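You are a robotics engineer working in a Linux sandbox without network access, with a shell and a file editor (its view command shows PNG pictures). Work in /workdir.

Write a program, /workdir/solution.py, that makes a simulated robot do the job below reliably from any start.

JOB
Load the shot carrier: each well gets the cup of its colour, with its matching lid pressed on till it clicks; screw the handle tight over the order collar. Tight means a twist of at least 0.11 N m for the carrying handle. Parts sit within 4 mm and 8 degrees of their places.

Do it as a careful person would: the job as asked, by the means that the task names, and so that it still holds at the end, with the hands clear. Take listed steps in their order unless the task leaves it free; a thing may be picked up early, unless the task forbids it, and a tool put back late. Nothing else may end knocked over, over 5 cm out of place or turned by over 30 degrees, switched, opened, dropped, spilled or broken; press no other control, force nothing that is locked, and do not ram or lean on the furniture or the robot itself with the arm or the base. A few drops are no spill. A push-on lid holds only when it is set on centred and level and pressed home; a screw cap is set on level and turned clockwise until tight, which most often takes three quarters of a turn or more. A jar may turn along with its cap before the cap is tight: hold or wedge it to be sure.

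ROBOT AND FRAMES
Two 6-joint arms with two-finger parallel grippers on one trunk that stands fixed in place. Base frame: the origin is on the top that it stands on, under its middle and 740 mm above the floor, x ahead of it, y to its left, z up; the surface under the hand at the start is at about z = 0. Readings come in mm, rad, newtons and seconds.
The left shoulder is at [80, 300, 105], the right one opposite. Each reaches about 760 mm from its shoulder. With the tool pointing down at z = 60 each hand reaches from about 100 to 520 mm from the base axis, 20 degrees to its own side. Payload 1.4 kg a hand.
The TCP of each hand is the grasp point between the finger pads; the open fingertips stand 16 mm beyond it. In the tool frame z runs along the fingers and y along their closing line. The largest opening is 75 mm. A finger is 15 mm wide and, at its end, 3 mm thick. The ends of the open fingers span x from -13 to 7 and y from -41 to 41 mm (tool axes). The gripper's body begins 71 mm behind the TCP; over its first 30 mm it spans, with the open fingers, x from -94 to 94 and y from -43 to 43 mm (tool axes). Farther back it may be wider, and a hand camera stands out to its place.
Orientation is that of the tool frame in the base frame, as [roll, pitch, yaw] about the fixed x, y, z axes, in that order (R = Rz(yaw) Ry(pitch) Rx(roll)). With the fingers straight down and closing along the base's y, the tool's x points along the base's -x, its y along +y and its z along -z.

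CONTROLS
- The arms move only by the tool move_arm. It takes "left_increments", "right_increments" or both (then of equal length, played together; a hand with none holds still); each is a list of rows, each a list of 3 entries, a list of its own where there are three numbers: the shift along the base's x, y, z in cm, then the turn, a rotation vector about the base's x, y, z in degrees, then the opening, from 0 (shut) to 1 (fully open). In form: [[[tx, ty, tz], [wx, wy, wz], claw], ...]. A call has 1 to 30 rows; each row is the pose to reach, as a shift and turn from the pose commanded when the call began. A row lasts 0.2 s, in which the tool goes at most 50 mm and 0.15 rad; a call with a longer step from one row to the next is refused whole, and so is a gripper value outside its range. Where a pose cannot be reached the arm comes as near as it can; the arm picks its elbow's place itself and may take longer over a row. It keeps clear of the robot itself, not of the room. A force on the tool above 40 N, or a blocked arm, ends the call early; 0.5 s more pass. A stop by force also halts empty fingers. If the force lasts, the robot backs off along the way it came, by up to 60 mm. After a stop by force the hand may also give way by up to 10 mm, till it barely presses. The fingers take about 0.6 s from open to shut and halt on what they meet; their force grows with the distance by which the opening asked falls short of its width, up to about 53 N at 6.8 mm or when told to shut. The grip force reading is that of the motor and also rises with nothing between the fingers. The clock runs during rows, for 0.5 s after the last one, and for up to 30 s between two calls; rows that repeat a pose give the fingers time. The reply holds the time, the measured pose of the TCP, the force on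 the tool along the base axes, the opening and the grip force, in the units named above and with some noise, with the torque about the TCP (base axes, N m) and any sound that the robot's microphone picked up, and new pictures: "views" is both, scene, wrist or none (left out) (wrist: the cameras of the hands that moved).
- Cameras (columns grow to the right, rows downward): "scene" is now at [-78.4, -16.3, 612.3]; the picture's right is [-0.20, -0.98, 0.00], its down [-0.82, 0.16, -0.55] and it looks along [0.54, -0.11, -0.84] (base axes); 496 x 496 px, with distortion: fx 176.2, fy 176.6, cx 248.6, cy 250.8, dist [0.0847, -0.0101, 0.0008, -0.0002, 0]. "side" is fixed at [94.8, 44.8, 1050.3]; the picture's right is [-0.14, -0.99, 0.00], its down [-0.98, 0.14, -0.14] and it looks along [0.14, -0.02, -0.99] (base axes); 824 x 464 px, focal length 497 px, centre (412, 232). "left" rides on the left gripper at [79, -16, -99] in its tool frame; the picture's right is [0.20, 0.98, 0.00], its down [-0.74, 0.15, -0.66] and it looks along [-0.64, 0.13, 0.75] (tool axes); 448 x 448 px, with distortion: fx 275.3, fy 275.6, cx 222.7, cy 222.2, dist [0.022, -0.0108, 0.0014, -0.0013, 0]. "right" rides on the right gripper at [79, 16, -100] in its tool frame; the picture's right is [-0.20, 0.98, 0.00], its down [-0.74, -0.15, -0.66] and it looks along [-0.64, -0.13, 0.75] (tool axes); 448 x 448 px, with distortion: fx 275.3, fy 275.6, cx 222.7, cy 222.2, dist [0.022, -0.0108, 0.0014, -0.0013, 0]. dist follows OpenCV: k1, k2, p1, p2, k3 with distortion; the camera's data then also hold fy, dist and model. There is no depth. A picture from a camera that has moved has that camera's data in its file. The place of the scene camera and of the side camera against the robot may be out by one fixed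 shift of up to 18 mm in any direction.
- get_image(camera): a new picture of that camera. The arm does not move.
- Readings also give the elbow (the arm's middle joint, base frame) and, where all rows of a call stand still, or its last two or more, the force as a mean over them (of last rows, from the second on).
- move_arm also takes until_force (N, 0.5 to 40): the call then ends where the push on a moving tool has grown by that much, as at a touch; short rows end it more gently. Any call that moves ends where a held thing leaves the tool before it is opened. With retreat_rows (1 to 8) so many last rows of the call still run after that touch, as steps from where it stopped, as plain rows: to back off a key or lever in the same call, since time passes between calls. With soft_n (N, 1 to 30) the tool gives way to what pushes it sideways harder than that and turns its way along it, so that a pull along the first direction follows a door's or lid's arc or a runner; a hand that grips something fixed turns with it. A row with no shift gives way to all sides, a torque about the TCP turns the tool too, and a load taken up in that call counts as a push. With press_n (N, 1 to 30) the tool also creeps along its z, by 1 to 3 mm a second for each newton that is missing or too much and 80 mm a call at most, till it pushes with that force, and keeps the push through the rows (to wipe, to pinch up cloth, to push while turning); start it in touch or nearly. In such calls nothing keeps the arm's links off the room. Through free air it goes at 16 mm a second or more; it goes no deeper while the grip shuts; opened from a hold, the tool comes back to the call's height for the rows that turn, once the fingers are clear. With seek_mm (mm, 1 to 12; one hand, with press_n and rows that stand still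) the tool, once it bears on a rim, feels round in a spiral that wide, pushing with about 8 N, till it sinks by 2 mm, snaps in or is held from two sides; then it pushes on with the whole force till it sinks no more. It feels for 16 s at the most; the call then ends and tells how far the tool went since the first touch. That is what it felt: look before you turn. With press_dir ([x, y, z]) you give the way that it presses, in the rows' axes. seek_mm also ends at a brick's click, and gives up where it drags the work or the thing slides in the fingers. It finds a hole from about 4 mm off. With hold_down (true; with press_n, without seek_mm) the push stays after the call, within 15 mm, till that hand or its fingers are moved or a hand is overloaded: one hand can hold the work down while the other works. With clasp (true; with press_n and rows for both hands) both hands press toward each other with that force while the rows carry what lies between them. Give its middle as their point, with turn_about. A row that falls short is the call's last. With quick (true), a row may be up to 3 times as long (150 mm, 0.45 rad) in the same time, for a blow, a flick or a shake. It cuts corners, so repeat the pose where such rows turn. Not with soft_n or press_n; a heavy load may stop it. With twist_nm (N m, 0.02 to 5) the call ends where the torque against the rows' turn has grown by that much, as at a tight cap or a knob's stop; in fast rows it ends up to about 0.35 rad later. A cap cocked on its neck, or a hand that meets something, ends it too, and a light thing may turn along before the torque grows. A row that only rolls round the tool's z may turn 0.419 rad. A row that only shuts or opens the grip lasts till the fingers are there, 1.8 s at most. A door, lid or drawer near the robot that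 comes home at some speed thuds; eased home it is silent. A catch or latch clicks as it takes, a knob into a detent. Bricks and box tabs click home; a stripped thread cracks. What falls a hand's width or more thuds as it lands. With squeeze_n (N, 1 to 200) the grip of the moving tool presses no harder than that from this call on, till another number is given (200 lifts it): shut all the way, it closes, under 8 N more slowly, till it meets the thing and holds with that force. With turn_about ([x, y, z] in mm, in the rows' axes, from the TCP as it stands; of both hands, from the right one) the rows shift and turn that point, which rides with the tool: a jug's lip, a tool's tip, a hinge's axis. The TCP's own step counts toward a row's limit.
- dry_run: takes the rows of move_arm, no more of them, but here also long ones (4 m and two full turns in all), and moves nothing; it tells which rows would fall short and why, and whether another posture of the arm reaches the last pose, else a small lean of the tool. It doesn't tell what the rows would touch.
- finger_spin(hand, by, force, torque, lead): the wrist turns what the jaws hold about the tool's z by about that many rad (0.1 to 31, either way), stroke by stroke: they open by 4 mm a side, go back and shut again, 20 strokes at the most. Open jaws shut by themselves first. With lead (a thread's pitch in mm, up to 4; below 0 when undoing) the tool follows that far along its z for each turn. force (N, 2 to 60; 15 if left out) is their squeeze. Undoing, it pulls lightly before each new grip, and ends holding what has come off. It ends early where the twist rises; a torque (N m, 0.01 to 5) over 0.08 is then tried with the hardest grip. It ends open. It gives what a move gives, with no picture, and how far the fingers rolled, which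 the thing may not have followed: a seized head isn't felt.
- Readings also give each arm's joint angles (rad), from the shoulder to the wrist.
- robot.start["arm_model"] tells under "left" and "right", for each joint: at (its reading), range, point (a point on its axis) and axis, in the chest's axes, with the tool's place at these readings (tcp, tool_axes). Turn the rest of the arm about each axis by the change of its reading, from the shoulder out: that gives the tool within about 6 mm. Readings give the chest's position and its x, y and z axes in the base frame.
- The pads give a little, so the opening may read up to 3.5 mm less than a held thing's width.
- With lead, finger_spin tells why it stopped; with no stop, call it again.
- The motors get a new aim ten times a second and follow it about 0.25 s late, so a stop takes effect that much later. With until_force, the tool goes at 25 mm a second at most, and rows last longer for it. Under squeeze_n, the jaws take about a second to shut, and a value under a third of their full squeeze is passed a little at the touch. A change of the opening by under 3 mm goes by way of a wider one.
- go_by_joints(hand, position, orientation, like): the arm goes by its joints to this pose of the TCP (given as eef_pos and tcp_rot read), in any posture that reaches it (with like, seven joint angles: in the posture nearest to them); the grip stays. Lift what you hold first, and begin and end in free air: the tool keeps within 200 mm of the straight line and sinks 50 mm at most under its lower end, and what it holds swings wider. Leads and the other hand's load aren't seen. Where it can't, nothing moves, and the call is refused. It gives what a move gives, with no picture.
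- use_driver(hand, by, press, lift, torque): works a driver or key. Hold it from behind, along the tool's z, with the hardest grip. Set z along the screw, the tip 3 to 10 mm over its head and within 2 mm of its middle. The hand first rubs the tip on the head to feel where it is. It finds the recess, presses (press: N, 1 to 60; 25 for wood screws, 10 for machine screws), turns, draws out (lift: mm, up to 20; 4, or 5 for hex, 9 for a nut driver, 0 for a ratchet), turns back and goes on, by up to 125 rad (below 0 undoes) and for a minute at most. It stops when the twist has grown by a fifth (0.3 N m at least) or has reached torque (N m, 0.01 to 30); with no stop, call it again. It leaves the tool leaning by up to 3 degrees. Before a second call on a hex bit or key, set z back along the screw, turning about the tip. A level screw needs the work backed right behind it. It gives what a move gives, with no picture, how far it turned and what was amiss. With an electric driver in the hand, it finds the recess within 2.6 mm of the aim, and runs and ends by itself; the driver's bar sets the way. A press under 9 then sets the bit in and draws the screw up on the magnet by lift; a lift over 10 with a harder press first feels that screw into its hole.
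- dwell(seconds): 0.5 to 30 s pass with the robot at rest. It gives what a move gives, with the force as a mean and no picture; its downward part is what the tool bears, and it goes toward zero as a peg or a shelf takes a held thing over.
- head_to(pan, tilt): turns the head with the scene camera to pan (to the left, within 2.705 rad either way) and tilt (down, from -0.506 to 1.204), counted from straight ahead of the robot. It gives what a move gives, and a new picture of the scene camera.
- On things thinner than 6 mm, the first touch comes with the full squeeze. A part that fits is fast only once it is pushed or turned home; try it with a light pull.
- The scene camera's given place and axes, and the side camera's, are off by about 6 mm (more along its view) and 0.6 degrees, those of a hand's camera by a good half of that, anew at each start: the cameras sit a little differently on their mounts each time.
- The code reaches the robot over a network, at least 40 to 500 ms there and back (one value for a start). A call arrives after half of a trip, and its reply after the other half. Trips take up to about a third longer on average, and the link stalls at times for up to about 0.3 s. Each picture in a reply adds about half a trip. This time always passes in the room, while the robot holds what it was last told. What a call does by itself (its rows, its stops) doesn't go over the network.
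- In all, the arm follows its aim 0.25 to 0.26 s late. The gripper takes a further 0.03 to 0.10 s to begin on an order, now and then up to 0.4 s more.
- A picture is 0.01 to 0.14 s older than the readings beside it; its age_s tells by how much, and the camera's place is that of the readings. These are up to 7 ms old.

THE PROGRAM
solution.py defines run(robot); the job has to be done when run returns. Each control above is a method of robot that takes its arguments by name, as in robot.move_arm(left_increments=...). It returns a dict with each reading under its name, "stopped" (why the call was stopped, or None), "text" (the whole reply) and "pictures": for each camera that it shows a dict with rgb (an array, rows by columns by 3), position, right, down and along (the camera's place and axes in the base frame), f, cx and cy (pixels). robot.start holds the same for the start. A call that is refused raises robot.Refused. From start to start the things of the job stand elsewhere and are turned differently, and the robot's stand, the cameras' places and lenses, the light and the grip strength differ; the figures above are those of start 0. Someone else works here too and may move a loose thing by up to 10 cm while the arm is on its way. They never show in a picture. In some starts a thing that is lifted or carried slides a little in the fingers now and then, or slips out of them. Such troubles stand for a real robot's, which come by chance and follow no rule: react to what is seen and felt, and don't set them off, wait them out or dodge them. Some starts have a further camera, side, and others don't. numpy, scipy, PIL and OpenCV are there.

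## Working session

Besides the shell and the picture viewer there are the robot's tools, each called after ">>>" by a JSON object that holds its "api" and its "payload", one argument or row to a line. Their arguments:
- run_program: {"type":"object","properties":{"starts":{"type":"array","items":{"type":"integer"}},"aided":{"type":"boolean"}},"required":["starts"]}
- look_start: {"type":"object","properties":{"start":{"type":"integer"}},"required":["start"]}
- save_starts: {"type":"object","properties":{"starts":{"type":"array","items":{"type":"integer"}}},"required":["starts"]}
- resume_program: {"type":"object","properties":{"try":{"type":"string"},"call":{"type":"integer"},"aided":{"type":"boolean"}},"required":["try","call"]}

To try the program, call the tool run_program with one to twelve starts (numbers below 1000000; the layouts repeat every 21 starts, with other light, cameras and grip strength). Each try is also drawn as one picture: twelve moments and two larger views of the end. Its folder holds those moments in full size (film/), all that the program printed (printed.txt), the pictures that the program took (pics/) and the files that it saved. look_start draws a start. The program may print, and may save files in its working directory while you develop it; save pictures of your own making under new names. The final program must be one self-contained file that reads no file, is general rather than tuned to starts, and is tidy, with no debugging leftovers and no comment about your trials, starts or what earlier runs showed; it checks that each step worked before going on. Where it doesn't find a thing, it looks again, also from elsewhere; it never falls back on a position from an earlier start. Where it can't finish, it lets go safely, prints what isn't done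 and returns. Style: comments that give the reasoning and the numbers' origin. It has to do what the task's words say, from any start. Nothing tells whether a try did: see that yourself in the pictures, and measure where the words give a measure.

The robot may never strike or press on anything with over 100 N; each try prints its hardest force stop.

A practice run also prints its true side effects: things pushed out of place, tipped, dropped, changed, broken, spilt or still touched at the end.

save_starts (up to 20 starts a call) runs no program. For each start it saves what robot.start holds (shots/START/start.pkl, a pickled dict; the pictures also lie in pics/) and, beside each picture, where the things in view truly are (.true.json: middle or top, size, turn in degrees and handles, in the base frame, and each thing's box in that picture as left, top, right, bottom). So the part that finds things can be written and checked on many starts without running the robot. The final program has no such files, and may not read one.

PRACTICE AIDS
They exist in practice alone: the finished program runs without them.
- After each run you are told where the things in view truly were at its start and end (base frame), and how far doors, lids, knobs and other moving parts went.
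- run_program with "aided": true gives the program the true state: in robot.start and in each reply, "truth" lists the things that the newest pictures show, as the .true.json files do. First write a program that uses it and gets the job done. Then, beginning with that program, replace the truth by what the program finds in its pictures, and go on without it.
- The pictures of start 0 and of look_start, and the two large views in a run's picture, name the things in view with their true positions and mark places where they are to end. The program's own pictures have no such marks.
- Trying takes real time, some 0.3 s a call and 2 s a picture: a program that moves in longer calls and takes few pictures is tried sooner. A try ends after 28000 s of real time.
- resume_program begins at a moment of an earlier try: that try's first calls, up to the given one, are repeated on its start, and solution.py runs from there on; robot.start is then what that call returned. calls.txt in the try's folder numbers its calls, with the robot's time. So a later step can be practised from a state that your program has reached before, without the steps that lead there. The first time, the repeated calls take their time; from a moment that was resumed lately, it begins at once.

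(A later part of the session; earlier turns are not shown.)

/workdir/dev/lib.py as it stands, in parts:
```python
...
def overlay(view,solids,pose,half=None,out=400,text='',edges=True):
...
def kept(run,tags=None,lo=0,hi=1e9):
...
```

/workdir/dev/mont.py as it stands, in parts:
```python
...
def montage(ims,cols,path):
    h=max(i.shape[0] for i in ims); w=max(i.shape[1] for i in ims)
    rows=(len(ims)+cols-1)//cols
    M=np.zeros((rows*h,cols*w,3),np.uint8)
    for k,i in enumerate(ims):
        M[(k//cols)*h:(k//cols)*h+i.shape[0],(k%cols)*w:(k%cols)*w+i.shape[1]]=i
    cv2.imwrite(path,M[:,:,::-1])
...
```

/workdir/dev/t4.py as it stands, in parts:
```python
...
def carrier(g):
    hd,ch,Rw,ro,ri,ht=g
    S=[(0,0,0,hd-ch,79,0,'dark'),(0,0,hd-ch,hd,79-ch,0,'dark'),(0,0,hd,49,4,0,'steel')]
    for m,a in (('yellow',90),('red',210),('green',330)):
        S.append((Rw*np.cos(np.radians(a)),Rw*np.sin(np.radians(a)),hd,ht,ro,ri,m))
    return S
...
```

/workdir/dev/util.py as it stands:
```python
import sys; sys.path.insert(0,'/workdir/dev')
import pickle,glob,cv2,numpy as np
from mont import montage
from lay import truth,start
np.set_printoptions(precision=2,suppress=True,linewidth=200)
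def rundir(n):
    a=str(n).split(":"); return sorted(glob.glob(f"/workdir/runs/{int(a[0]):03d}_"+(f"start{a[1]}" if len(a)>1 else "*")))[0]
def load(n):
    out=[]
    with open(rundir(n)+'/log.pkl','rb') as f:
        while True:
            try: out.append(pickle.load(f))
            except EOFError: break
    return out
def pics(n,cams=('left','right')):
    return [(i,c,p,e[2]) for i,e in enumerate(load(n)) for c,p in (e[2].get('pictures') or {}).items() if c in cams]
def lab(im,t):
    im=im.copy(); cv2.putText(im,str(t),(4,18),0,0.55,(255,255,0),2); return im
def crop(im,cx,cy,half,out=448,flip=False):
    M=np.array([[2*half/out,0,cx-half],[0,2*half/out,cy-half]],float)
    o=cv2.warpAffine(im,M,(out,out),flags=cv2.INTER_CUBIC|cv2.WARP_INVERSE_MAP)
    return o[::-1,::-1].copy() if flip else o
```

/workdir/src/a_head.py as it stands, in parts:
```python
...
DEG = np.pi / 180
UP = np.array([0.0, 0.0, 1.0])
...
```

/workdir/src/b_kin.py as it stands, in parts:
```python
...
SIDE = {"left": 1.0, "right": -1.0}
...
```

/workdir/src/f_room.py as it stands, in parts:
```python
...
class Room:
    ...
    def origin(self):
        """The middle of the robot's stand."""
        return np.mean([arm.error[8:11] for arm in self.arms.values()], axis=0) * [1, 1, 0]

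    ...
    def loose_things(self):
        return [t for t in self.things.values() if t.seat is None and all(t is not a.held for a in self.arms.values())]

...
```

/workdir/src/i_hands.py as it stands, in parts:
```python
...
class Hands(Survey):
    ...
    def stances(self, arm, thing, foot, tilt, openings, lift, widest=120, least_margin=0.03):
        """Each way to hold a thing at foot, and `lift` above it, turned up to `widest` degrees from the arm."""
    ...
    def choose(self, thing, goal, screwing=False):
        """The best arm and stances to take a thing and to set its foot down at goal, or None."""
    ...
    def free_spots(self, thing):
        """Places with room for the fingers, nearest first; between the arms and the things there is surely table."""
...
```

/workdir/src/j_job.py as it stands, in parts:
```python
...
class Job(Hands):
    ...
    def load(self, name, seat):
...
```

```bash
cd /workdir/dev; for s in 5 12; do ./o 15:$s | grep screw | awk '{printf "%s:%s/%s/%s ", $4,$6,$8,$10} END{print ""}'; grep screw ../runs/015_start$s/out.txt | sed -n '1p;2p;5p' | cut -c1-150;  grep screw ../runs/015_start$s/out.txt | tail -4 | cut -c1-150; grep screw ../runs/015_start$s/out.txt | awk '{printf "%s ", $NF}' | sed 's/\.0]//g'; echo; done; grep -m1 "would meet" ../runs/015_start8/out.txt;  ./o 15:5 "settle" | sed -n '/^\[9[4-9] /,/^\[128 /p' | cut -c1-130
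```

```text
24:0.04/0.19/0.02 48:0.07/0.05/-0.14 72:0.01/0.07/0.11 96:0.03/0.01/0.21 120:0.07/0.23/0.63 130:0.11/0.23/0.72 154:0.04/0.08/0.27 178:0.02/-0.03/-0.14 202:0.07/0.06/0.49 226:0.09/0.17/0.58 250:0.08/0.30/1.08 270:0.02/0.68/1.26 294:0.01/0.05/0.40 318:0.04/-0.02/0.35 342:0.08/-0.11/0.43 366:0.04/0.03/0.87 390:0.06/0.22/0.98 410:0.05/0.34/1.18 434:0.10/-0.02/0.47 458:0.03/-0.12/0.13 482:0.05/-0.25/0.16 506:0.04/-0.19/0.59 530:0.04/-0.08/0.79 550:0.05/-0.07/1.10 574:0.12/0.14/0.61 598:0.04/0.11/0.10 622:0.03/-0.01/0.53 646:0.02/-0.04/0.69 670:0.02/0.19/0.81 690:0.02/0.17/0.82 714:0.07/0.09/0.32 738:0.07/0.04/0.31 762:0.08/-0.12/0.45 786:0.04/-0.19/0.70 810:0.06/-0.04/1.08 830:0.02/0.03/1.08 854:0.07/0.09/0.14 878:0.03/0.04/0.26 902:0.10/-0.08/0.74 926:0.06/-0.05/0.51 950:0.07/-0.04/0.91 960:0.09/0.04/0.83 970:0.04/0.08/0.84 980:0.04/-0.08/-0.22 990:0.02/-0.08/-0.19 1000:0.05/0.10/0.43 1010:0.03/0.16/-0.07 1020:0.06/0.01/0.14 1030:0.05/-0.11/0.14 1040:0.06/-0.15/0.45 1050:0.08/-0.04/0.48 1060:0.05/-0.06/0.56 1070:0.07/-0.07/0.63 1080:0.08/0.01/0.70 1090:0.03/0.01/0.78 1100:0.05/0.60/1.18 1110:0.14/2.13/1.88 1120:0.24/0.18/1.66 1130:0.20/6.28/1.57 
[331 877s] screw 24 T 0.04 drag 0.19 lag 0.02 [0.8, -1.7, 1.6] z40.0 t0 y75.0 c[409.0, -107.0, -175.0]
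[333 880s] screw 48 T 0.07 drag 0.05 lag -0.14 [0.1, -1.5, -0.4] z40.0 t0 y51.0 c[409.0, -107.0, -175.0]
[339 890s] screw 120 T 0.07 drag 0.23 lag 0.63 [-2.5, -1.9, -0.6] z39.0 t0 y-19.0 c[409.0, -107.0, -175.0]
[476 1139s] screw 1100 T 0.05 drag 0.60 lag 1.18 [-0.9, -0.7, 0.2] z36.0 t0 y93.0 c[411.0, -107.0, -176.0]
[478 1142s] screw 1110 T 0.14 drag 2.13 lag 1.88 [-1.5, -1.7, -0.1] z36.0 t0 y83.0 c[412.0, -108.0, -178.0]
[485 1158s] screw 1120 T 0.24 drag 0.18 lag 1.66 [2.8, -0.3, 3.2] z36.0 t0 y76.0 c[412.0, -108.0, -178.0]
[487 1161s] screw 1130 T 0.20 drag 6.28 lag 1.57 [1.7, 0.6, 2.0] z36.0 t0 y68.0 c[411.0, -106.0, 176.0]
-175 -175 -175 -175 -175 -175 -175 -175 -175 -175 -175 -175 -175 -175 -175 -175 -175 -175 -175 -175 -175 -175 -175 -175 -175 -175 -175 -175 -175 -175 -175 -175 -175 -175 -175 -175 -175 -175 -175 -175 -175 -175 -175 -175 -175 -175 -175 -175 -175 -175 -175 -175 -175 -175 -175 -176 -178 -178 176 
24:0.06/-0.21/-0.02 48:0.07/-0.30/0.24 72:0.06/-0.52/0.47 96:0.04/-0.71/0.32 120:0.08/-0.75/0.19 130:0.04/-0.70/0.14 154:0.09/-0.24/0.02 178:0.05/-0.39/-0.00 202:0.05/-0.61/0.44 226:0.09/-0.56/0.34 250:0.08/-0.65/0.57 270:0.05/-0.55/1.10 294:0.06/-0.29/-0.14 318:0.04/-0.39/0.10 342:0.05/-0.58/0.23 366:0.03/-0.68/0.17 390:0.09/-0.72/0.79 410:0.03/-0.74/0.47 434:0.02/-0.23/-0.03 458:0.05/-0.38/-0.14 482:0.06/-0.50/-0.07 506:0.08/-0.61/0.31 530:0.04/-0.60/0.45 550:0.01/-0.56/0.68 574:0.07/-0.30/-0.13 598:0.08/-0.27/-0.16 622:0.07/-0.46/0.14 646:0.07/-0.62/0.59 670:0.03/-0.57/0.74 690:-0.01/-0.54/0.47 714:0.04/-0.23/-0.46 738:0.03/-0.15/-0.28 762:0.07/-0.45/0.20 786:0.03/-0.46/0.46 810:0.07/-0.47/0.71 830:0.01/-0.39/0.77 854:0.06/-0.17/-0.31 878:0.03/-0.30/-0.19 902:0.03/-0.39/0.29 926:0.04/-0.46/0.59 950:0.09/-0.40/0.75 960:0.03/-0.41/0.85 970:0.01/-0.42/0.74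 980:0.03/-0.23/0.09 990:0.04/-0.16/-0.42 1000:0.06/-0.26/-0.10 1010:0.03/-0.30/0.27 1020:0.04/-0.32/0.21 1030:0.03/-0.39/0.39 1040:0.08/-0.38/0.26 1050:0.05/-0.48/0.33 1060:0.04/-0.47/0.42 1070:0.06/-0.66/0.66 1080:0.04/-0.45/0.70 1090:0.11/-0.49/0.84 1100:0.10/-0.08/1.25 1110:0.31/1.67/2.22 
[244 574s] screw 24 T 0.06 drag -0.21 lag -0.02 [2.1, -0.8, 1.8] z40.0 t0 y63.0 c[325.0, -108.0, 178.0]
[246 577s] screw 48 T 0.07 drag -0.30 lag 0.24 [1.1, -0.3, 0.8] z40.0 t0 y39.0 c[325.0, -108.0, 178.0]
[252 586s] screw 120 T 0.08 drag -0.75 lag 0.19 [-0.9, -1.2, 0.3] z39.0 t0 y-33.0 c[325.0, -108.0, 178.0]
[385 808s] screw 1080 T 0.04 drag -0.45 lag 0.70 [-2.1, -1.8, 0.7] z36.0 t0 y95.0 c[325.0, -108.0, 178.0]
[387 810s] screw 1090 T 0.11 drag -0.49 lag 0.84 [-0.9, -2.0, 0.5] z36.0 t0 y85.0 c[325.0, -108.0, 178.0]
[389 813s] screw 1100 T 0.10 drag -0.08 lag 1.25 [-2.5, -2.5, 1.1] z36.0 t0 y76.0 c[325.0, -107.0, 177.0]
[391 815s] screw 1110 T 0.31 drag 1.67 lag 2.22 [-1.4, -2.8, 0.4] z36.0 t0 y67.0 c[324.0, -106.0, 176.0]
178 178 178 178 178 178 178 178 178 178 178 178 178 178 178 178 178 178 178 178 178 178 178 178 178 178 178 178 178 178 178 178 178 178 178 178 178 178 178 178 178 178 178 178 178 178 178 178 178 178 178 178 178 178 178 177 176 
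[246 609s]    ! move_arm {'left hand out of reach, approached as far as the arm can': "row 20 (row 20: the arm would meet the robot's body; short by 6.0 mm and 0.07 rad)"}
[94 232s] locate yellow cup 0.80 113 [1.6 0.9 2. ] [404.5 100.7 2. ] T[1 -1 -2] t0
[96 236s] locate yellow cup 0.91 128 [0.8 -0.7 0. ] [405.3 100. 2. ] T[0 -1 -2] t0
[98 241s] locate yellow cup 0.92 127 [-0.3 0.6 0.1] [405.1 100.6 2.1] T[0 -1 -2] t0
[98 241s] grasp miss [0.31 0.72 -0.47]
[99 245s] gripped 46.60 15.10
[101 247s] grip yellow cup 46.60 0.78 109 [-0.4 -0. 1.4] [-0.5 -0.5 0.2] T[-2 -2 -1] t0
[104 256s] slid 0.60 0.87
[104 256s] grip yellow cup 47.00 0.87 121 [-4.7 1. 7.1] [-1.1 -8.7 0.3] T[-5 -2 -3] t8
[104 256s] carrier 0.92 431 [0.1 -0.3 -0.1] [0. -0.1 -0. ]
[104 256s] line up [-5.8 -2.8 -54.9]
[106 261s] grip yellow cup 47.00 0.85 118 [-0. 0.3 -0. ] [-0.4 0. 0.1] T[-1 -1 1] t0
[106 261s] carrier 0.90 374 [-0.3 0.4 0. ] [-0.1 -0.1 0.1]
[106 261s] line up [-0.8 0.9 -19.6]
[108 266s] grip yellow cup 47.00 0.83 116 [-0. 0. -0.1] [0. -0. -0.] T[-2 0 1] t0
[108 266s] carrier 0.88 371 [-0. -0. 0.2] [-0.1 -0.1 0. ]
[108 266s] line up [-0.8 -0.5 -20.8]
[109 270s] lowered to 7.00 [0.2 -0.2 7.7] [0.3, 0.3, -0.2] T[-1 0 9] t0
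[110 273s] lowered to -3 [0.8 -0.3 -1.5] [1.8, 0.7, 1] T[-1 0 0] t0
[112 277s] let go yellow cup T[-1 0 1] t0
[113 278s] carrier 0.88 537 [-0.2 0.2 -0.2] [0.1 -0. 0. ]
[113 278s] seated? yellow cup 0.90 131 [0.2 -0. -0.5] T[0 0 0] t0
[113 278s] plan red cup 14.03 right 20.00 61.12 74.00 27.65
[115 286s] locate red cup 0.48 70 [6.2 8.8 -1.1] [319. 167.1 -1.1] T[-5 -6 1] t0
[115 286s] FAILED the red cup is not where it was
[124 315s] seek red cup False 3 [313. 158. 0.] 1.00 T[1 3 0] t0
[124 315s] plan red cup 14.03 right 20.00 61.12 74.00 27.65
[128 334s] locate red cup 0.38 55 [6.3 8.3 -0.3] [319.1 166.7 -0.3] T[-5 -5 0] t0
```

```bash
cd /workdir/dev; cat > t21.py <<'E'
from lib import *
K=kept('15:5',['locate'],115,145)[:4]+kept('15:2',['seated'],145,155)
montage([overlay(k.view,k.solids,k.pose,out=330,text=f'{k.n} {k.name}') for k in K],4,'../out/m.png')
E
python3 t21.py;  ./o 15:5 "settle" | sed -n '/^\[137 /,/^\[161 /p' | cut -c1-130;  ./o 15:5 "settle" | sed -n '/^\[240 /,/^\[266 /p' | cut -c1-130
```

```text
[137 363s] seek red cup False 3 [313. 158. 0.] 0.99 T[1 3 0] t0
[137 363s] plan red cup 14.00 right 20.00 61.10 74.00 27.65
[141 382s] locate red cup 0.81 116 [1.5 4.7 3.2] [314.4 162.6 3.2] T[-1 -1 -3] t0
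[143 386s] locate red cup 0.89 126 [0.7 -0.3 0.1] [315. 162.3 3.3] T[-1 -1 -3] t0
[145 391s] locate red cup 0.88 123 [-0.2 -0.2 0.6] [314.8 162.1 3.9] T[-1 -1 -4] t0
[145 391s] grasp miss [0.78 0.3 2.41]
[147 397s] gripped 47.70 13.80
[149 400s] grip red cup 47.70 0.82 114 [-0.3 0.4 -0.3] [-0.7 -0.3 0.3] T[-1 -1 -4] t0
[152 409s] grip red cup 47.70 0.90 125 [-0.4 -0.1 0.4] [0.1 0.2 -0. ] T[-2 1 0] t0
[152 409s] carrier 0.85 220 [0.6 -0.5 -0.3] [0.7 -0.6 -0.2]
[152 409s] line up [3.7 1.6 -59.2]
[154 414s] grip red cup 47.70 0.86 119 [0.4 0.1 -0.3] [-0. 0.2 0. ] T[0 0 0] t0
[154 414s] carrier 0.80 217 [-0.2 0.5 0. ] [0.7 -0.4 0.1]
[154 414s] line up [1.4 2.9 -17.1]
[156 418s] grip red cup 47.70 0.87 121 [-0.4 -0.1 0.4] [-0. -0.2 0. ] T[-2 -1 0] t0
[156 418s] carrier 0.73 203 [-0.2 0.6 0.2] [0.7 -0.4 0.2]
[156 418s] line up [0. 0.6 -19.3]
[157 422s] lowered to 7.00 [-0.7 -1.2 6.3] [-5.7, -2.6, -1.5] T[-2 0 6] t0
[158 425s] lowered to -3 [1.5 1.1 -1.1] [-5.7, -3.8, -2.9] T[-1 2 -1] t0
[160 430s] let go red cup T[-2 0 0] t0
[161 431s] carrier 0.61 243 [0. -1.1 0.7] [0. -0.1 -0.3]
[240 640s] carrier 0.80 284 [0.1 0.6 0.4] [-0. -0.6 0.3]
[240 640s] seated? red lid 0.94 72 [-0.2 -0.4 -0.4] T[0 0 -1] t0
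[240 640s] plan green lid 18.29 left 20.00 -24.28 75.00 -49.61
[244 656s] locate green lid 0.96 74 [0.3 1.5 0.7] [522.7 93. 0.7] T[2 0 -1] t0
[246 661s] locate green lid 0.97 75 [0.1 1. 0. ] [522.8 93.9 0.7] T[2 -1 -1] t0
[248 666s] locate green lid 0.97 75 [0.2 -0.1 -0.2] [522.9 93.9 0.5] T[2 -1 -1] t0
[248 666s] grasp miss [-0.57 1.07 -0.37]
[249 668s] gripped 54.80 31.50
[251 672s] grip green lid 55.10 0.80 61 [-0.8 0.3 -0.4] [0.3 0.7 -0.1] T[2 0 0] t1
[253 679s] grip green lid 55.10 0.82 62 [-0.3 0.1 -0. ] [-0.3 -1.1 0.1] T[-1 2 0] t1
[253 679s] carrier 0.80 287 [1.2 -1.6 0.1] [-0.2 -0.2 0.3]
[253 679s] line up [1. -2.3 -20.5]
[255 683s] grip green lid 55.10 0.87 66 [0.3 0.1 -0.5] [-0.3 0.5 0.1] T[-1 -1 -1] t1
[255 683s] carrier 0.83 258 [0.5 0.5 0.4] [-0.2 -0. -0. ]
[255 683s] line up [2.2 -0.1 -8.7]
[257 688s] grip green lid 55.10 0.73 56 [0.5 -0.1 2. ] [0. -8.6 -0. ] T[-1 0 1] t1
[257 688s] carrier 0.83 265 [0.2 0.2 0. ] [-0.1 0. 0.1]
[257 688s] line up [-0.8 0.8 -14.3]
[257 688s] FAILED the left arm does not reach [389. -86. 93.]
[260 701s] lowered to -4 [-1.3 0.2 2.1] [-1.9, 0.5, 2.4] T[2 -1 0] t8
[262 704s] let go green lid T[5 -3 -2] t0
[270 724s] seek green lid False 3 [512. 88. 0.] 1.16 T[2 0 0] t0
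[270 724s] plan green lid 18.29 left 20.00 -25.14 75.00 -49.56
[272 729s] locate green lid 0.96 75 [-0.7 0.2 0.3] [511.2 88.1 0.3] T[3 0 0] t0
[274 734s] locate green lid 0.96 74 [0.8 1.6 0.3] [512. 89.7 0.5] T[2 -2 -1] t0
[276 739s] locate green lid 0.99 75 [-0.3 -0.7 -0.2] [511.7 89. 0.3] T[2 -1 0] t0
[276 739s] grasp miss [-0.71 0.08 -1.16]
[277 741s] gripped 54.80 30.70
[279 744s] grip green lid 54.80 0.96 73 [0.2 0.4 0.6] [-0.1 0. 0. ] T[2 -1 -1] t1
[281 751s] grip green lid 54.80 0.75 58 [-0.3 0. 0.8] [0.4 -1.9 -0.1] T[0 2 1] t1
[281 751s] carrier 0.79 282 [-0.3 -0.6 0. ] [-0.2 -0.2 -0. ]
[281 751s] line up [-1.1 -0.7 -19.7]
[283 755s] grip green lid 54.80 0.84 65 [0.7 -0. -0.1] [-0.2 -1.6 0.1] T[1 0 0] t2
[283 755s] carrier 0.80 251 [-0.2 0.4 0.1] [-0.1 -0.1 0. ]
[283 755s] line up [0.9 0.4 -13.1]
[285 760s] grip green lid 54.80 0.81 62 [-0. -0.1 0. ] [-0.4 0. 0.1] T[0 0 -1] t3
[285 760s] carrier 0.81 263 [0.8 0.2 0.3] [-0.1 -0.2 0. ]
[285 760s] line up [0.1 -0.8 -13.2]
[287 764s] grip green lid 54.80 0.83 64 [-0.2 0.1 -0.1] [0.1 0.7 -0. ] T[1 1 -2] t3
[287 764s] carrier 0.79 258 [-1.2 -0.5 0.3] [-0.1 -0. -0.1]
[287 764s] line up [-1.1 -0.6 -10.5]
[289 769s] grip green lid 54.80 0.77 59 [0.4 0. 0.4] [-0.2 -2. 0. ] T[0 -1 0] t2
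[289 769s] carrier 0.83 264 [0.8 0.3 0.1] [-0.2 -0.2 0. ]
[289 769s] line up [0.8 -0.2 -15. ]
[291 773s] grip green lid 54.80 0.71 55 [0.1 -0.1 -0.1] [0.3 -0. -0.1] T[0 -1 -2] t4
[291 773s] carrier 0.86 273 [-0.4 0.1 0. ] [-0.1 -0.1 -0.1]
[291 773s] line up [-0.3 0.7 -12.7]
[292 778s] lowered to -3 [1.7 -0. 1.6] [-0.7, 2.3, 0.5] T[2 -1 0] t4
[293 780s] lowered to -9 [3. 0. 0.7] [-1.3, 1.5, 1.8] T[2 -2 0] t3
[294 783s] lowered to -15 [3.1 -1.1 0.5] [3.4, -4.4, 7] T[2 -2 0] t3
[295 785s] lowered to -21 [2.6 -0.2 -0.4] [-1.9, 1.7, 5.9] T[2 -2 0] t2
[296 788s] lowered to -27 [2.6 -0.4 -0.7] [-2.5, 2.6, 7.3] T[2 -2 1] t2
[297 790s] lowered to -33 [2.2 -0.6 -1.3] [-0.4, 0, 10.4] T[1 -1 1] t1
[298 793s] ! move_arm {heard: snap}
[298 793s] lowered to -39 [1.7 -0.7 -2.4] [-3, 2.6, 9.8] T[1 -1 0] t1
[301 800s] let go green lid T[0 1 0] t0
[302 801s] carrier 0.82 443 [-0.2 -0.3 -0.3] [-0.1 -0. -0.1]
[302 801s] seated? green lid 0.91 70 [-0.3 0.8 0.5] T[0 1 0] t0
[302 801s] plan handle 13.94 right 25.00 -26.83 56.00 86.94
[306 814s] locate handle 0.77 111 [0.5 1.3 -0.7] [310.6 -425.3 -0.7] T[-2 -1 1] t0
[308 818s] locate handle 0.69 98 [-0.3 -0.4 0.3] [310.3 -425.7 -0.4] T[-1 0 0] t0
[310 823s] locate handle 0.54 80 [-0.9 0.2 0.5] [309.4 -425.5 0.1] T[0 0 0] t0
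[310 823s] grasp miss [-0.63 -0.12 0.97]
[311 825s] gripped 30.70 52.40
[313 828s] grip handle 30.70 0.81 121 [-0.3 -1.4 -0.4] [0.8 -0.9 -0.4] T[0 0 -1] t1
[317 845s] grip handle 30.70 0.78 117 [-0.3 0.1 0.2] [-0.1 -0.2 0. ] T[0 0 0] t1
[317 845s] carrier 0.87 292 [-1. 2. 0.1] [0.3 0. -0.1]
[317 845s] line up [-1.5 2.4 -39.4]
[319 849s] grip handle 30.70 0.66 99 [0.3 0.1 -0.2] [-0.1 0.1 0. ] T[0 3 0] t2
[319 849s] carrier 0.88 309 [0.2 -0.8 0.4] [0.2 -0.1 -0.1]
[319 849s] line up [1.1 0.7 -11.4]
[321 854s] grip handle 30.70 0.73 110 [-0.2 0.1 -0.2] [-0. -0.3 0. ] T[0 1 0] t1
[321 854s] carrier 0.88 311 [0.2 -0.2 0.1] [0.2 -0.1 -0.1]
[321 854s] line up [0.9 -0.9 -15.2]
[323 859s] grip handle 30.70 0.69 104 [0.7 0.1 -0.2] [-0.1 0.4 0. ] T[0 3 0] t2
[323 859s] carrier 0.85 299 [0.2 -0.2 0.4] [0.2 -0.1 0.1]
[323 859s] line up [-0. 0.8 -13.2]
[325 863s] grip handle 30.70 0.71 107 [-0.7 -0. 0.2] [0. -0.3 -0. ] T[1 2 0] t1
[325 863s] carrier 0.88 309 [-0.2 -0.3 0. ] [0.2 -0.1 -0. ]
[325 863s] line up [0.2 -0.6 -14.5]
[327 868s] grip handle 30.70 0.72 109 [-0. -0. 0.1] [-0. -0. 0.] T[0 1 -1] t1
[327 868s] carrier 0.88 309 [-0. 0.8 0.3] [0.2 -0.2 -0.1]
[327 868s] line up [-0.6 -0.3 -15.8]
[328 872s] lowered to -3 [-1.4 -0.3 -0.5] [-2, -1.7, -0.3] T[0 0 0] t0
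[329 873s] carrier 0.90 316 [-0.6 0.7 0.2] [0.1 0. 0.2]
[331 877s] carrier 0.85 275 [0.1 0.2 -0.1] [0.3 -0.1 -0.2]
[331 877s] screw 24 T 0.04 drag 0.19 lag 0.02 [0.8, -1.7, 1.6] z40 t0 y75 c[409, -107, -175]
[333 880s] carrier 0.86 311 [-0.1 -0.4 0.5] [0.3 -0.1 0.1]
[333 880s] screw 48 T 0.07 drag 0.05 lag -0.14 [0.1, -1.5, -0.4] z40 t0 y51 c[409, -107, -175]
[335 883s] carrier 0.84 279 [0.2 -0.6 0.5] [-0.1 -0.1 -0. ]
[335 883s] screw 72 T 0.01 drag 0.07 lag 0.11 [-1.9, -0.4, -0.6] z39 t0 y28 c[409, -107, -175]
[337 887s] carrier 0.88 310 [0.6 -0.2 0.2] [-0.3 -0.1 0.1]
[337 887s] screw 96 T 0.03 drag 0.01 lag 0.21 [-2.5, -1, -0.3] z39 t0 y4 c[409, -107, -175]
[339 890s] carrier 0.85 292 [0.1 -0.7 0.1] [-0.3 -0.1 -0.2]
[339 890s] screw 120 T 0.07 drag 0.23 lag 0.63 [-2.5, -1.9, -0.6] z39 t0 y-19 c[409, -107, -175]
[341 892s] carrier 0.82 289 [0.1 -0.5 0.2] [-0.5 0. -0. ]
[341 892s] screw 130 T 0.11 drag 0.23 lag 0.72 [-1.5, -1.2, -2] z39 t0 y-29 c[409, -107, -175]
[346 905s] carrier 0.80 299 [-0.6 1.1 -0. ] [-0. 0. 0.2]
[348 909s] carrier 0.90 320 [-0.2 0.9 -0.1] [0.1 -0.1 -0.1]
[348 909s] screw 154 T 0.04 drag 0.08 lag 0.27 [2, -0.9, 3.6] z39 t0 y-52 c[409, -107, -175]
[350 912s] carrier 0.79 279 [0.2 0.1 -0.1] [0.2 -0.1 0.1]
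[350 912s] screw 178 T 0.02 drag -0.03 lag -0.14 [1.4, 0.2, 4.1] z39 t0 y-76 c[409, -107, -175]
[352 915s] carrier 0.88 290 [-0.7 -0.5 0.4] [0.1 0.1 -0.1]
[352 915s] screw 202 T 0.07 drag 0.06 lag 0.49 [1.4, 0.4, 4.7] z39 t0 y-100 c[409, -107, -175]
[354 919s] carrier 0.86 296 [0.9 -0.3 -0.1] [-0.2 0.1 -0.1]
[354 919s] screw 226 T 0.09 drag 0.17 lag 0.58 [-2.1, -1.7, 0] z39 t0 y-123 c[409, -107, -175]
[356 922s] carrier 0.85 314 [0.6 -1.2 -0. ] [-0.1 -0.1 -0.1]
[356 922s] screw 250 T 0.08 drag 0.30 lag 1.08 [-0.8, 0.1, 1.6] z39 t0 y-147 c[409, -107, -175]
[358 925s] carrier 0.82 289 [0.2 -0.4 0.5] [0. -0.1 -0.4]
[358 925s] screw 270 T 0.02 drag 0.68 lag 1.26 [-1.5, 0.2, 2.2] z39 t1 y-166 c[410, -107, -175]
[363 938s] carrier 0.91 341 [-0.7 1.6 0.1] [0.2 -0.1 0.3]
[365 941s] carrier 0.92 329 [-0.4 0.7 -0.1] [0.2 -0. -0. ]
[365 941s] screw 294 T 0.01 drag 0.05 lag 0.40 [2.2, -0.2, 3.5] z39 t0 y171 c[410, -107, -175]
[367 944s] carrier 0.86 292 [0.1 0.3 0.1] [0.3 -0. 0.1]
[367 944s] screw 318 T 0.04 drag -0.02 lag 0.35 [2.5, -0.6, 2.9] z39 t0 y147 c[410, -107, -175]
[369 948s] carrier 0.87 293 [-0. -0.6 0.3] [0.1 -0.1 0.1]
[369 948s] screw 342 T 0.08 drag -0.11 lag 0.43 [2.1, 0.6, 3.6] z39 t0 y123 c[410, -107, -175]
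[371 951s] carrier 0.86 296 [0.5 -0.4 -0.1] [-0.2 0. -0.1]
[371 951s] screw 366 T 0.04 drag 0.03 lag 0.87 [-1.3, -0.3, -0.1] z38 t0 y100 c[410, -107, -175]
[373 954s] carrier 0.90 332 [0.8 -1.1 0.1] [-0.1 -0. -0.2]
[373 954s] screw 390 T 0.06 drag 0.22 lag 0.98 [-2.2, -0.2, 1] z38 t0 y76 c[410, -107, -175]
[375 957s] carrier 0.88 310 [-0.1 -0.4 0.8] [0.1 -0.2 -0.1]
[375 957s] screw 410 T 0.05 drag 0.34 lag 1.18 [0, 0, 1.5] z39 t1 y56 c[410, -107, -175]
[380 970s] carrier 0.86 323 [-0.5 1. 0.1] [0.1 0. 0. ]
[382 973s] carrier 0.87 305 [-0.3 0.5 0.2] [0.1 -0.1 0. ]
[382 973s] screw 434 T 0.10 drag -0.02 lag 0.47 [2.1, 0.2, 0.9] z38 t0 y33 c[410, -107, -175]
[384 977s] carrier 0.82 276 [-0. 0.7 0.1] [0.3 -0.1 0.1]
[384 977s] screw 458 T 0.03 drag -0.12 lag 0.13 [3.1, 0.8, 2.7] z38 t0 y9 c[410, -107, -175]
[386 980s] carrier 0.87 298 [-0.1 -0.3 0.7] [0.1 -0.1 0.1]
[386 980s] screw 482 T 0.05 drag -0.25 lag 0.16 [3, 1, 1.5] z38 t0 y-15 c[410, -107, -175]
[388 983s] carrier 0.85 295 [0.3 -0.6 0.3] [-0.1 0.1 -0.1]
[388 983s] screw 506 T 0.04 drag -0.19 lag 0.59 [-1.7, -1.3, -0.9] z38 t0 y-39 c[410, -107, -175]
[390 986s] carrier 0.86 328 [0.2 -0.4 0.3] [-0.1 -0. -0.1]
[390 986s] screw 530 T 0.04 drag -0.08 lag 0.79 [0.1, 0.8, 0.1] z38 t0 y-62 c[410, -107, -175]
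[392 989s] carrier 0.85 292 [0.4 -0.4 0.7] [-0.1 -0.1 -0. ]
[392 989s] screw 550 T 0.05 drag -0.07 lag 1.10 [-0.4, -1.7, 0.5] z38 t0 y-82 c[410, -107, -175]
[397 1003s] carrier 0.87 326 [-0.6 0.8 0.2] [0.2 0. 0.1]
[399 1006s] carrier 0.89 314 [-0.1 0.6 0. ] [0.2 -0.1 -0.1]
[399 1006s] screw 574 T 0.12 drag 0.14 lag 0.61 [-2.4, -0.9, -0.2] z38 t0 y-105 c[410, -107, -175]
[401 1010s] carrier 0.83 275 [0.1 0.1 0.2] [0.3 -0.1 0. ]
[401 1010s] screw 598 T 0.04 drag 0.11 lag 0.10 [1.8, 1, 3.3] z38 t0 y-130 c[410, -107, -175]
[403 1013s] carrier 0.85 302 [-0.1 -0.3 0.4] [0.2 -0.1 0.1]
[403 1013s] screw 622 T 0.03 drag -0.01 lag 0.53 [2, 0, 2.9] z38 t0 y-154 c[410, -107, -175]
[405 1016s] carrier 0.83 289 [0.7 -0.4 0.1] [-0.1 0. 0. ]
[405 1016s] screw 646 T 0.02 drag -0.04 lag 0.69 [-2.3, -0.8, 0.1] z38 t0 y-177 c[410, -107, -175]
[407 1019s] carrier 0.83 313 [0.3 -0.9 0.7] [0.1 -0.2 -0.2]
[407 1019s] screw 670 T 0.02 drag 0.19 lag 0.81 [-1.3, 0, 0.7] z38 t0 y159 c[410, -107, -175]
[409 1022s] carrier 0.83 287 [0. 0. 0.9] [0.1 -0.2 0. ]
[409 1022s] screw 690 T 0.02 drag 0.17 lag 0.82 [0.1, -0.7, 0] z38 t1 y139 c[410, -107, -175]
[414 1035s] carrier 0.91 339 [-0.3 0.6 0.1] [0.2 -0. -0. ]
[416 1039s] carrier 0.93 323 [-0.8 0.5 -0. ] [0.1 0. -0.1]
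[416 1039s] screw 714 T 0.07 drag 0.09 lag 0.32 [1.8, -0.7, 2.9] z37 t0 y115 c[410, -107, -175]
[418 1042s] carrier 0.87 285 [0.2 0.1 -0.1] [0.2 -0.1 0. ]
[418 1042s] screw 738 T 0.07 drag 0.04 lag 0.31 [0, -0.3, 1.6] z37 t0 y91 c[410, -107, -175]
[420 1045s] carrier 0.87 306 [0. -0.1 0.3] [0.1 -0.1 0.2]
[420 1045s] screw 762 T 0.08 drag -0.12 lag 0.45 [1.9, 0.9, 2.3] z37 t0 y67 c[410, -107, -175]
[422 1048s] carrier 0.89 307 [0.6 -0.3 0. ] [0.1 -0.1 0.1]
[422 1048s] screw 786 T 0.04 drag -0.19 lag 0.70 [-0.8, -1.7, -1.1] z37 t0 y43 c[410, -107, -175]
[424 1052s] carrier 0.89 336 [0.3 -1.3 0.1] [0.1 -0.1 -0.2]
[424 1052s] screw 810 T 0.06 drag -0.04 lag 1.08 [-1, 0.1, -0.6] z37 t0 y19 c[410, -107, -175]
[426 1054s] carrier 0.82 282 [-0.2 0.4 0.8] [0.3 -0.2 -0.1]
[426 1054s] screw 830 T 0.02 drag 0.03 lag 1.08 [-1, -0.6, 0.8] z37 t1 y-1 c[410, -107, -175]
[431 1068s] carrier 0.95 354 [-0.4 1.1 0.4] [0.2 -0.1 0.3]
[433 1071s] carrier 0.93 327 [-0.3 0.6 -0.1] [0.1 -0.2 -0.1]
[433 1071s] screw 854 T 0.07 drag 0.09 lag 0.14 [0.8, -0.1, 1] z37 t0 y-25 c[410, -107, -175]
[435 1074s] carrier 0.89 307 [0.1 0. 0.1] [0.2 -0.3 0.1]
[435 1074s] screw 878 T 0.03 drag 0.04 lag 0.26 [0.6, -1.4, 1.5] z37 t0 y-49 c[410, -107, -175]
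[437 1078s] carrier 0.90 309 [0.4 -0.8 0.3] [0.2 -0.2 0.1]
[437 1078s] screw 902 T 0.10 drag -0.08 lag 0.74 [-1.2, -0.3, 0.7] z37 t0 y-72 c[410, -107, -175]
[439 1081s] carrier 0.92 320 [0.2 -0.1 0.1] [0.1 -0.1 -0. ]
[439 1081s] screw 926 T 0.06 drag -0.05 lag 0.51 [-3.8, -2.4, -0.2] z37 t0 y-96 c[410, -107, -175]
[441 1084s] carrier 0.94 357 [0.5 -0.8 0.2] [-0.1 -0.2 -0. ]
[441 1084s] screw 950 T 0.07 drag -0.04 lag 0.91 [-2.3, -1.5, 0.3] z36 t0 y-120 c[410, -107, -175]
[443 1087s] carrier 0.95 329 [0.1 -0.1 0.3] [-0.1 -0.1 -0.1]
[443 1087s] screw 960 T 0.09 drag 0.04 lag 0.83 [-2.5, -0.6, 0.1] z36 t0 y-130 c[410, -107, -175]
[445 1090s] carrier 0.96 335 [-0.2 -0. 0.6] [-0.1 -0.1 -0. ]
[445 1090s] screw 970 T 0.04 drag 0.08 lag 0.84 [-0.8, -1.1, 0.1] z36 t0 y-140 c[410, -107, -175]
[450 1103s] carrier 0.97 358 [-0.8 0.7 0.4] [0.2 -0. -0. ]
[452 1106s] carrier 0.97 338 [-0.3 0.8 0.2] [0.2 -0.1 0.1]
[452 1106s] screw 980 T 0.04 drag -0.08 lag -0.22 [2.9, 1, 3.4] z36 t0 y-150 c[410, -107, -175]
[454 1108s] carrier 0.93 328 [-0. 0.2 0.2] [0.2 -0.2 -0. ]
[454 1108s] screw 990 T 0.02 drag -0.08 lag -0.19 [2.8, -0.2, 2.2] z36 t0 y-160 c[410, -107, -175]
[456 1111s] carrier 0.92 304 [0.2 0.1 0.1] [0.3 -0.1 -0.2]
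[456 1111s] screw 1000 T 0.05 drag 0.10 lag 0.43 [0.3, -0.5, 2.7] z36 t0 y-169 c[410, -107, -175]
[458 1114s] carrier 0.92 292 [0.2 0.1 0.2] [0.3 -0.3 -0.1]
[458 1114s] screw 1010 T 0.03 drag 0.16 lag -0.07 [1.8, -1, 3.8] z36 t0 y-180 c[410, -107, -175]
[460 1117s] carrier 0.88 311 [-0.1 0.1 0.2] [0.2 -0.3 0.2]
[460 1117s] screw 1020 T 0.06 drag 0.01 lag 0.14 [2.5, 0, 3.2] z36 t0 y171 c[410, -107, -175]
[462 1120s] carrier 0.89 328 [0.1 -0.3 0.4] [0.2 -0.3 0.1]
[462 1120s] screw 1030 T 0.05 drag -0.11 lag 0.14 [2.7, 0, 3.4] z36 t0 y161 c[410, -107, -175]
[464 1122s] carrier 0.91 323 [-0. -0.5 0.5] [0.2 -0.2 0. ]
[464 1122s] screw 1040 T 0.06 drag -0.15 lag 0.45 [0.6, -0.4, 1.7] z36 t0 y151 c[410, -107, -175]
[466 1125s] carrier 0.91 296 [0.3 -0.6 0.4] [0.1 -0.2 -0.1]
[466 1125s] screw 1050 T 0.08 drag -0.04 lag 0.48 [-1.2, 0, 1.4] z36 t0 y141 c[410, -107, -175]
[468 1128s] carrier 0.92 324 [0.4 -0.4 0.1] [0.1 -0.1 0. ]
[468 1128s] screw 1060 T 0.05 drag -0.06 lag 0.56 [-1.6, -0.8, -0.5] z36 t0 y132 c[410, -107, -175]
[470 1131s] carrier 0.93 321 [0.2 -0.2 0. ] [0. -0.2 0. ]
[470 1131s] screw 1070 T 0.07 drag -0.07 lag 0.63 [-1.7, -0.7, 0] z36 t0 y122 c[410, -107, -175]
[472 1134s] carrier 0.93 340 [0.1 -0.3 0. ] [-0.1 -0.2 -0.1]
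[472 1134s] screw 1080 T 0.08 drag 0.01 lag 0.70 [-1.2, -0.1, 0.4] z36 t0 y112 c[410, -107, -175]
[474 1136s] carrier 0.92 358 [0. 0. 0.1] [-0.1 -0.2 0. ]
[474 1136s] screw 1090 T 0.03 drag 0.01 lag 0.78 [-2, -1.4, -1.2] z36 t0 y102 c[410, -107, -175]
[476 1139s] carrier 0.92 328 [0.4 0.1 0.1] [-0.1 -0.1 -0.6]
[476 1139s] screw 1100 T 0.05 drag 0.60 lag 1.18 [-0.9, -0.7, 0.2] z36 t0 y93 c[411, -107, -176]
[478 1142s] carrier 0.94 324 [0.9 -1.5 0.5] [-0. -0. -1.5]
[478 1142s] screw 1110 T 0.14 drag 2.13 lag 1.88 [-1.5, -1.7, -0.1] z36 t0 y83 c[412, -108, -178]
[483 1155s] carrier 0.95 358 [-0.6 1.3 0.5] [0.2 -0.1 0. ]
[485 1158s] carrier 0.95 339 [-0.3 0.5 0.3] [0.3 -0.1 -0.2]
[485 1158s] screw 1120 T 0.24 drag 0.18 lag 1.66 [2.8, -0.3, 3.2] z36 t0 y76 c[412, -108, -178]
[487 1161s] carrier 0.96 338 [-0. 1.9 0.2] [0.2 -0.1 -6.1]
[487 1161s] screw 1130 T 0.20 drag 6.28 lag 1.57 [1.7, 0.6, 2] z36 t0 y68 c[411, -106, 176]
[490 1166s] let go handle T[-1 0 0] t0
[491 1168s] carrier 0.87 396 [0. 1.4 -0.2] [0.7 0.2 0.4]
[491 1168s] seated? handle 0.77 99 [0.2 0.2 -0.7] T[0 0 1] t0
[495 1178s] DONE
```

View /workdir/out/m.png

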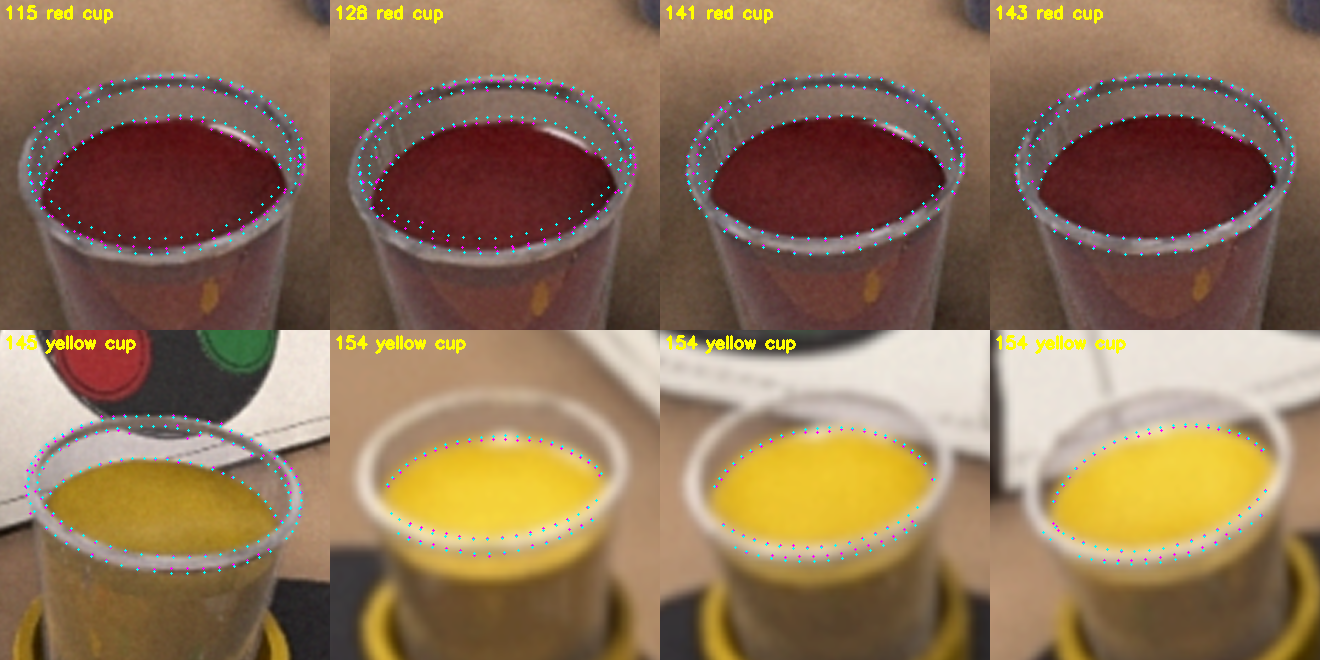

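```bash
cd /workdir/dev; cat > t22.py <<'E'
from lib import *
import re
for s in (2,5,8,12):
    for h in SIDE:
        R=np.array([[float(x) for x in re.findall(r'-?\d+\.\d*',l.split(h)[1])] for l in open(rundir(f'15:{s}')+'/out.txt') if 'settle '+h in l and int(l[1:].split()[0])<240])
        print(s,h,len(R),'sd',R.std(0).round(1))
k=kept('15:8',['load'])[-1]; job=k.job; th=job.things['handle']; goal=job.carrier(40*UP); print(th.place,job.origin(),{t.name:t.place.round() for t in job.loose_things()})
for a in job.arms.values():
    print(a.hand,[len(job.stances(a,th,th.place,t*DEG,[56,43],35)) for t in range(0,56,5)],[len(job.stances(a,th,goal,t*DEG,[56],41,60,0.07)) for t in range(0,56,5)])
sp=job.free_spots(th); print(len(sp))
for spot in sp[::len(sp)//14+1]:
    si=copy.copy(th); si.place=spot; a=job.choose(si,goal,True); b=job.choose(th,spot); print(spot,a and (a.arm.hand,round(a.cost)),b and (b.arm.hand,round(b.cost)))
L=load('15:8'); r=L[246][2]; print(r['left_eef_pos'],r['left_tcp_rot'],r['left_joint angles'],r['left_elbow'])
E
python3 t22.py | head -40
```

```text
2 left 10 sd [0.6 0.9 2.3 1.3 4.1 5.6 3.3 1.5 2.3]
2 right 9 sd [0.4 0.7 0.8 1.7 2.5 2.  3.3 1.5 1.9]
5 left 7 sd [ 0.8  0.3  1.9  1.8  6.5 11.9  6.9  1.6  2.1]
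5 right 22 sd [0.7 0.7 1.7 1.7 2.9 6.4 4.9 2.  2.4]
8 left 28 sd [0.9 0.6 1.8 2.3 4.6 4.6 4.  1.9 2.1]
8 right 0 sd nan
12 left 6 sd [0.4 0.5 1.7 1.6 2.1 4.1 2.9 2.9 1.3]
12 right 26 sd [0.4 0.5 0.9 1.6 3.1 2.4 3.2 2.2 2.3]
[  12.69 -328.56    0.  ] [3.96 2.86 0.  ] {'blue lid': array([ 188., -168.,    0.]), 'stand': array([ 325., -145.,    0.]), 'handle': array([  13., -329.,    0.]), 'blue cup': array([602., 212.,   0.])}
left [0, 0, 0, 0, 0, 0, 0, 0, 0, 0, 0, 0] [0, 0, 0, 5, 11, 13, 13, 13, 13, 13, 13, 13]
right [0, 0, 0, 0, 0, 0, 0, 0, 0, 0, 0, 0] [0, 0, 0, 0, 0, 0, 0, 0, 0, 5, 7, 9]
95
[ 150. -240.    0.] ('left', 20) None
[150. -30.   0.] ('left', 14) None
[210. -30.   0.] ('left', 14) None
[270. -30.   0.] ('left', 14) None
[270.   0.   0.] ('left', 14) None
[150.  90.   0.] ('left', 14) None
[210.  90.   0.] ('left', 14) None
[330.  30.   0.] ('left', 14) None
[330.  60.   0.] ('left', 14) None
[240. 150.   0.] ('left', 14) None
[300. 150.   0.] ('left', 14) None
[180. 240.   0.] ('left', 30) None
[180. 270.   0.] ('right', 35) None
[330. 240.   0.] ('left', 14) None
[-66.6, 63.2, 218.6] [-3.136, 0.738, 1.925] [2.328, -0.246, 0.0, 1.74, 1.26, 2.215, 0.979] [91.0, 331.9, 361.0]
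numpy/_core/_methods.py:222: RuntimeWarning: Degrees of freedom <= 0 for slice
  ret = _var(a, axis=axis, dtype=dtype, out=out, ddof=ddof,
numpy/_core/_methods.py:180: RuntimeWarning: invalid value encountered in divide
  arrmean = um.true_divide(arrmean, div, out=arrmean,
numpy/_core/_methods.py:214: RuntimeWarning: invalid value encountered in scalar divide
  ret = ret.dtype.type(ret / rcount)
```

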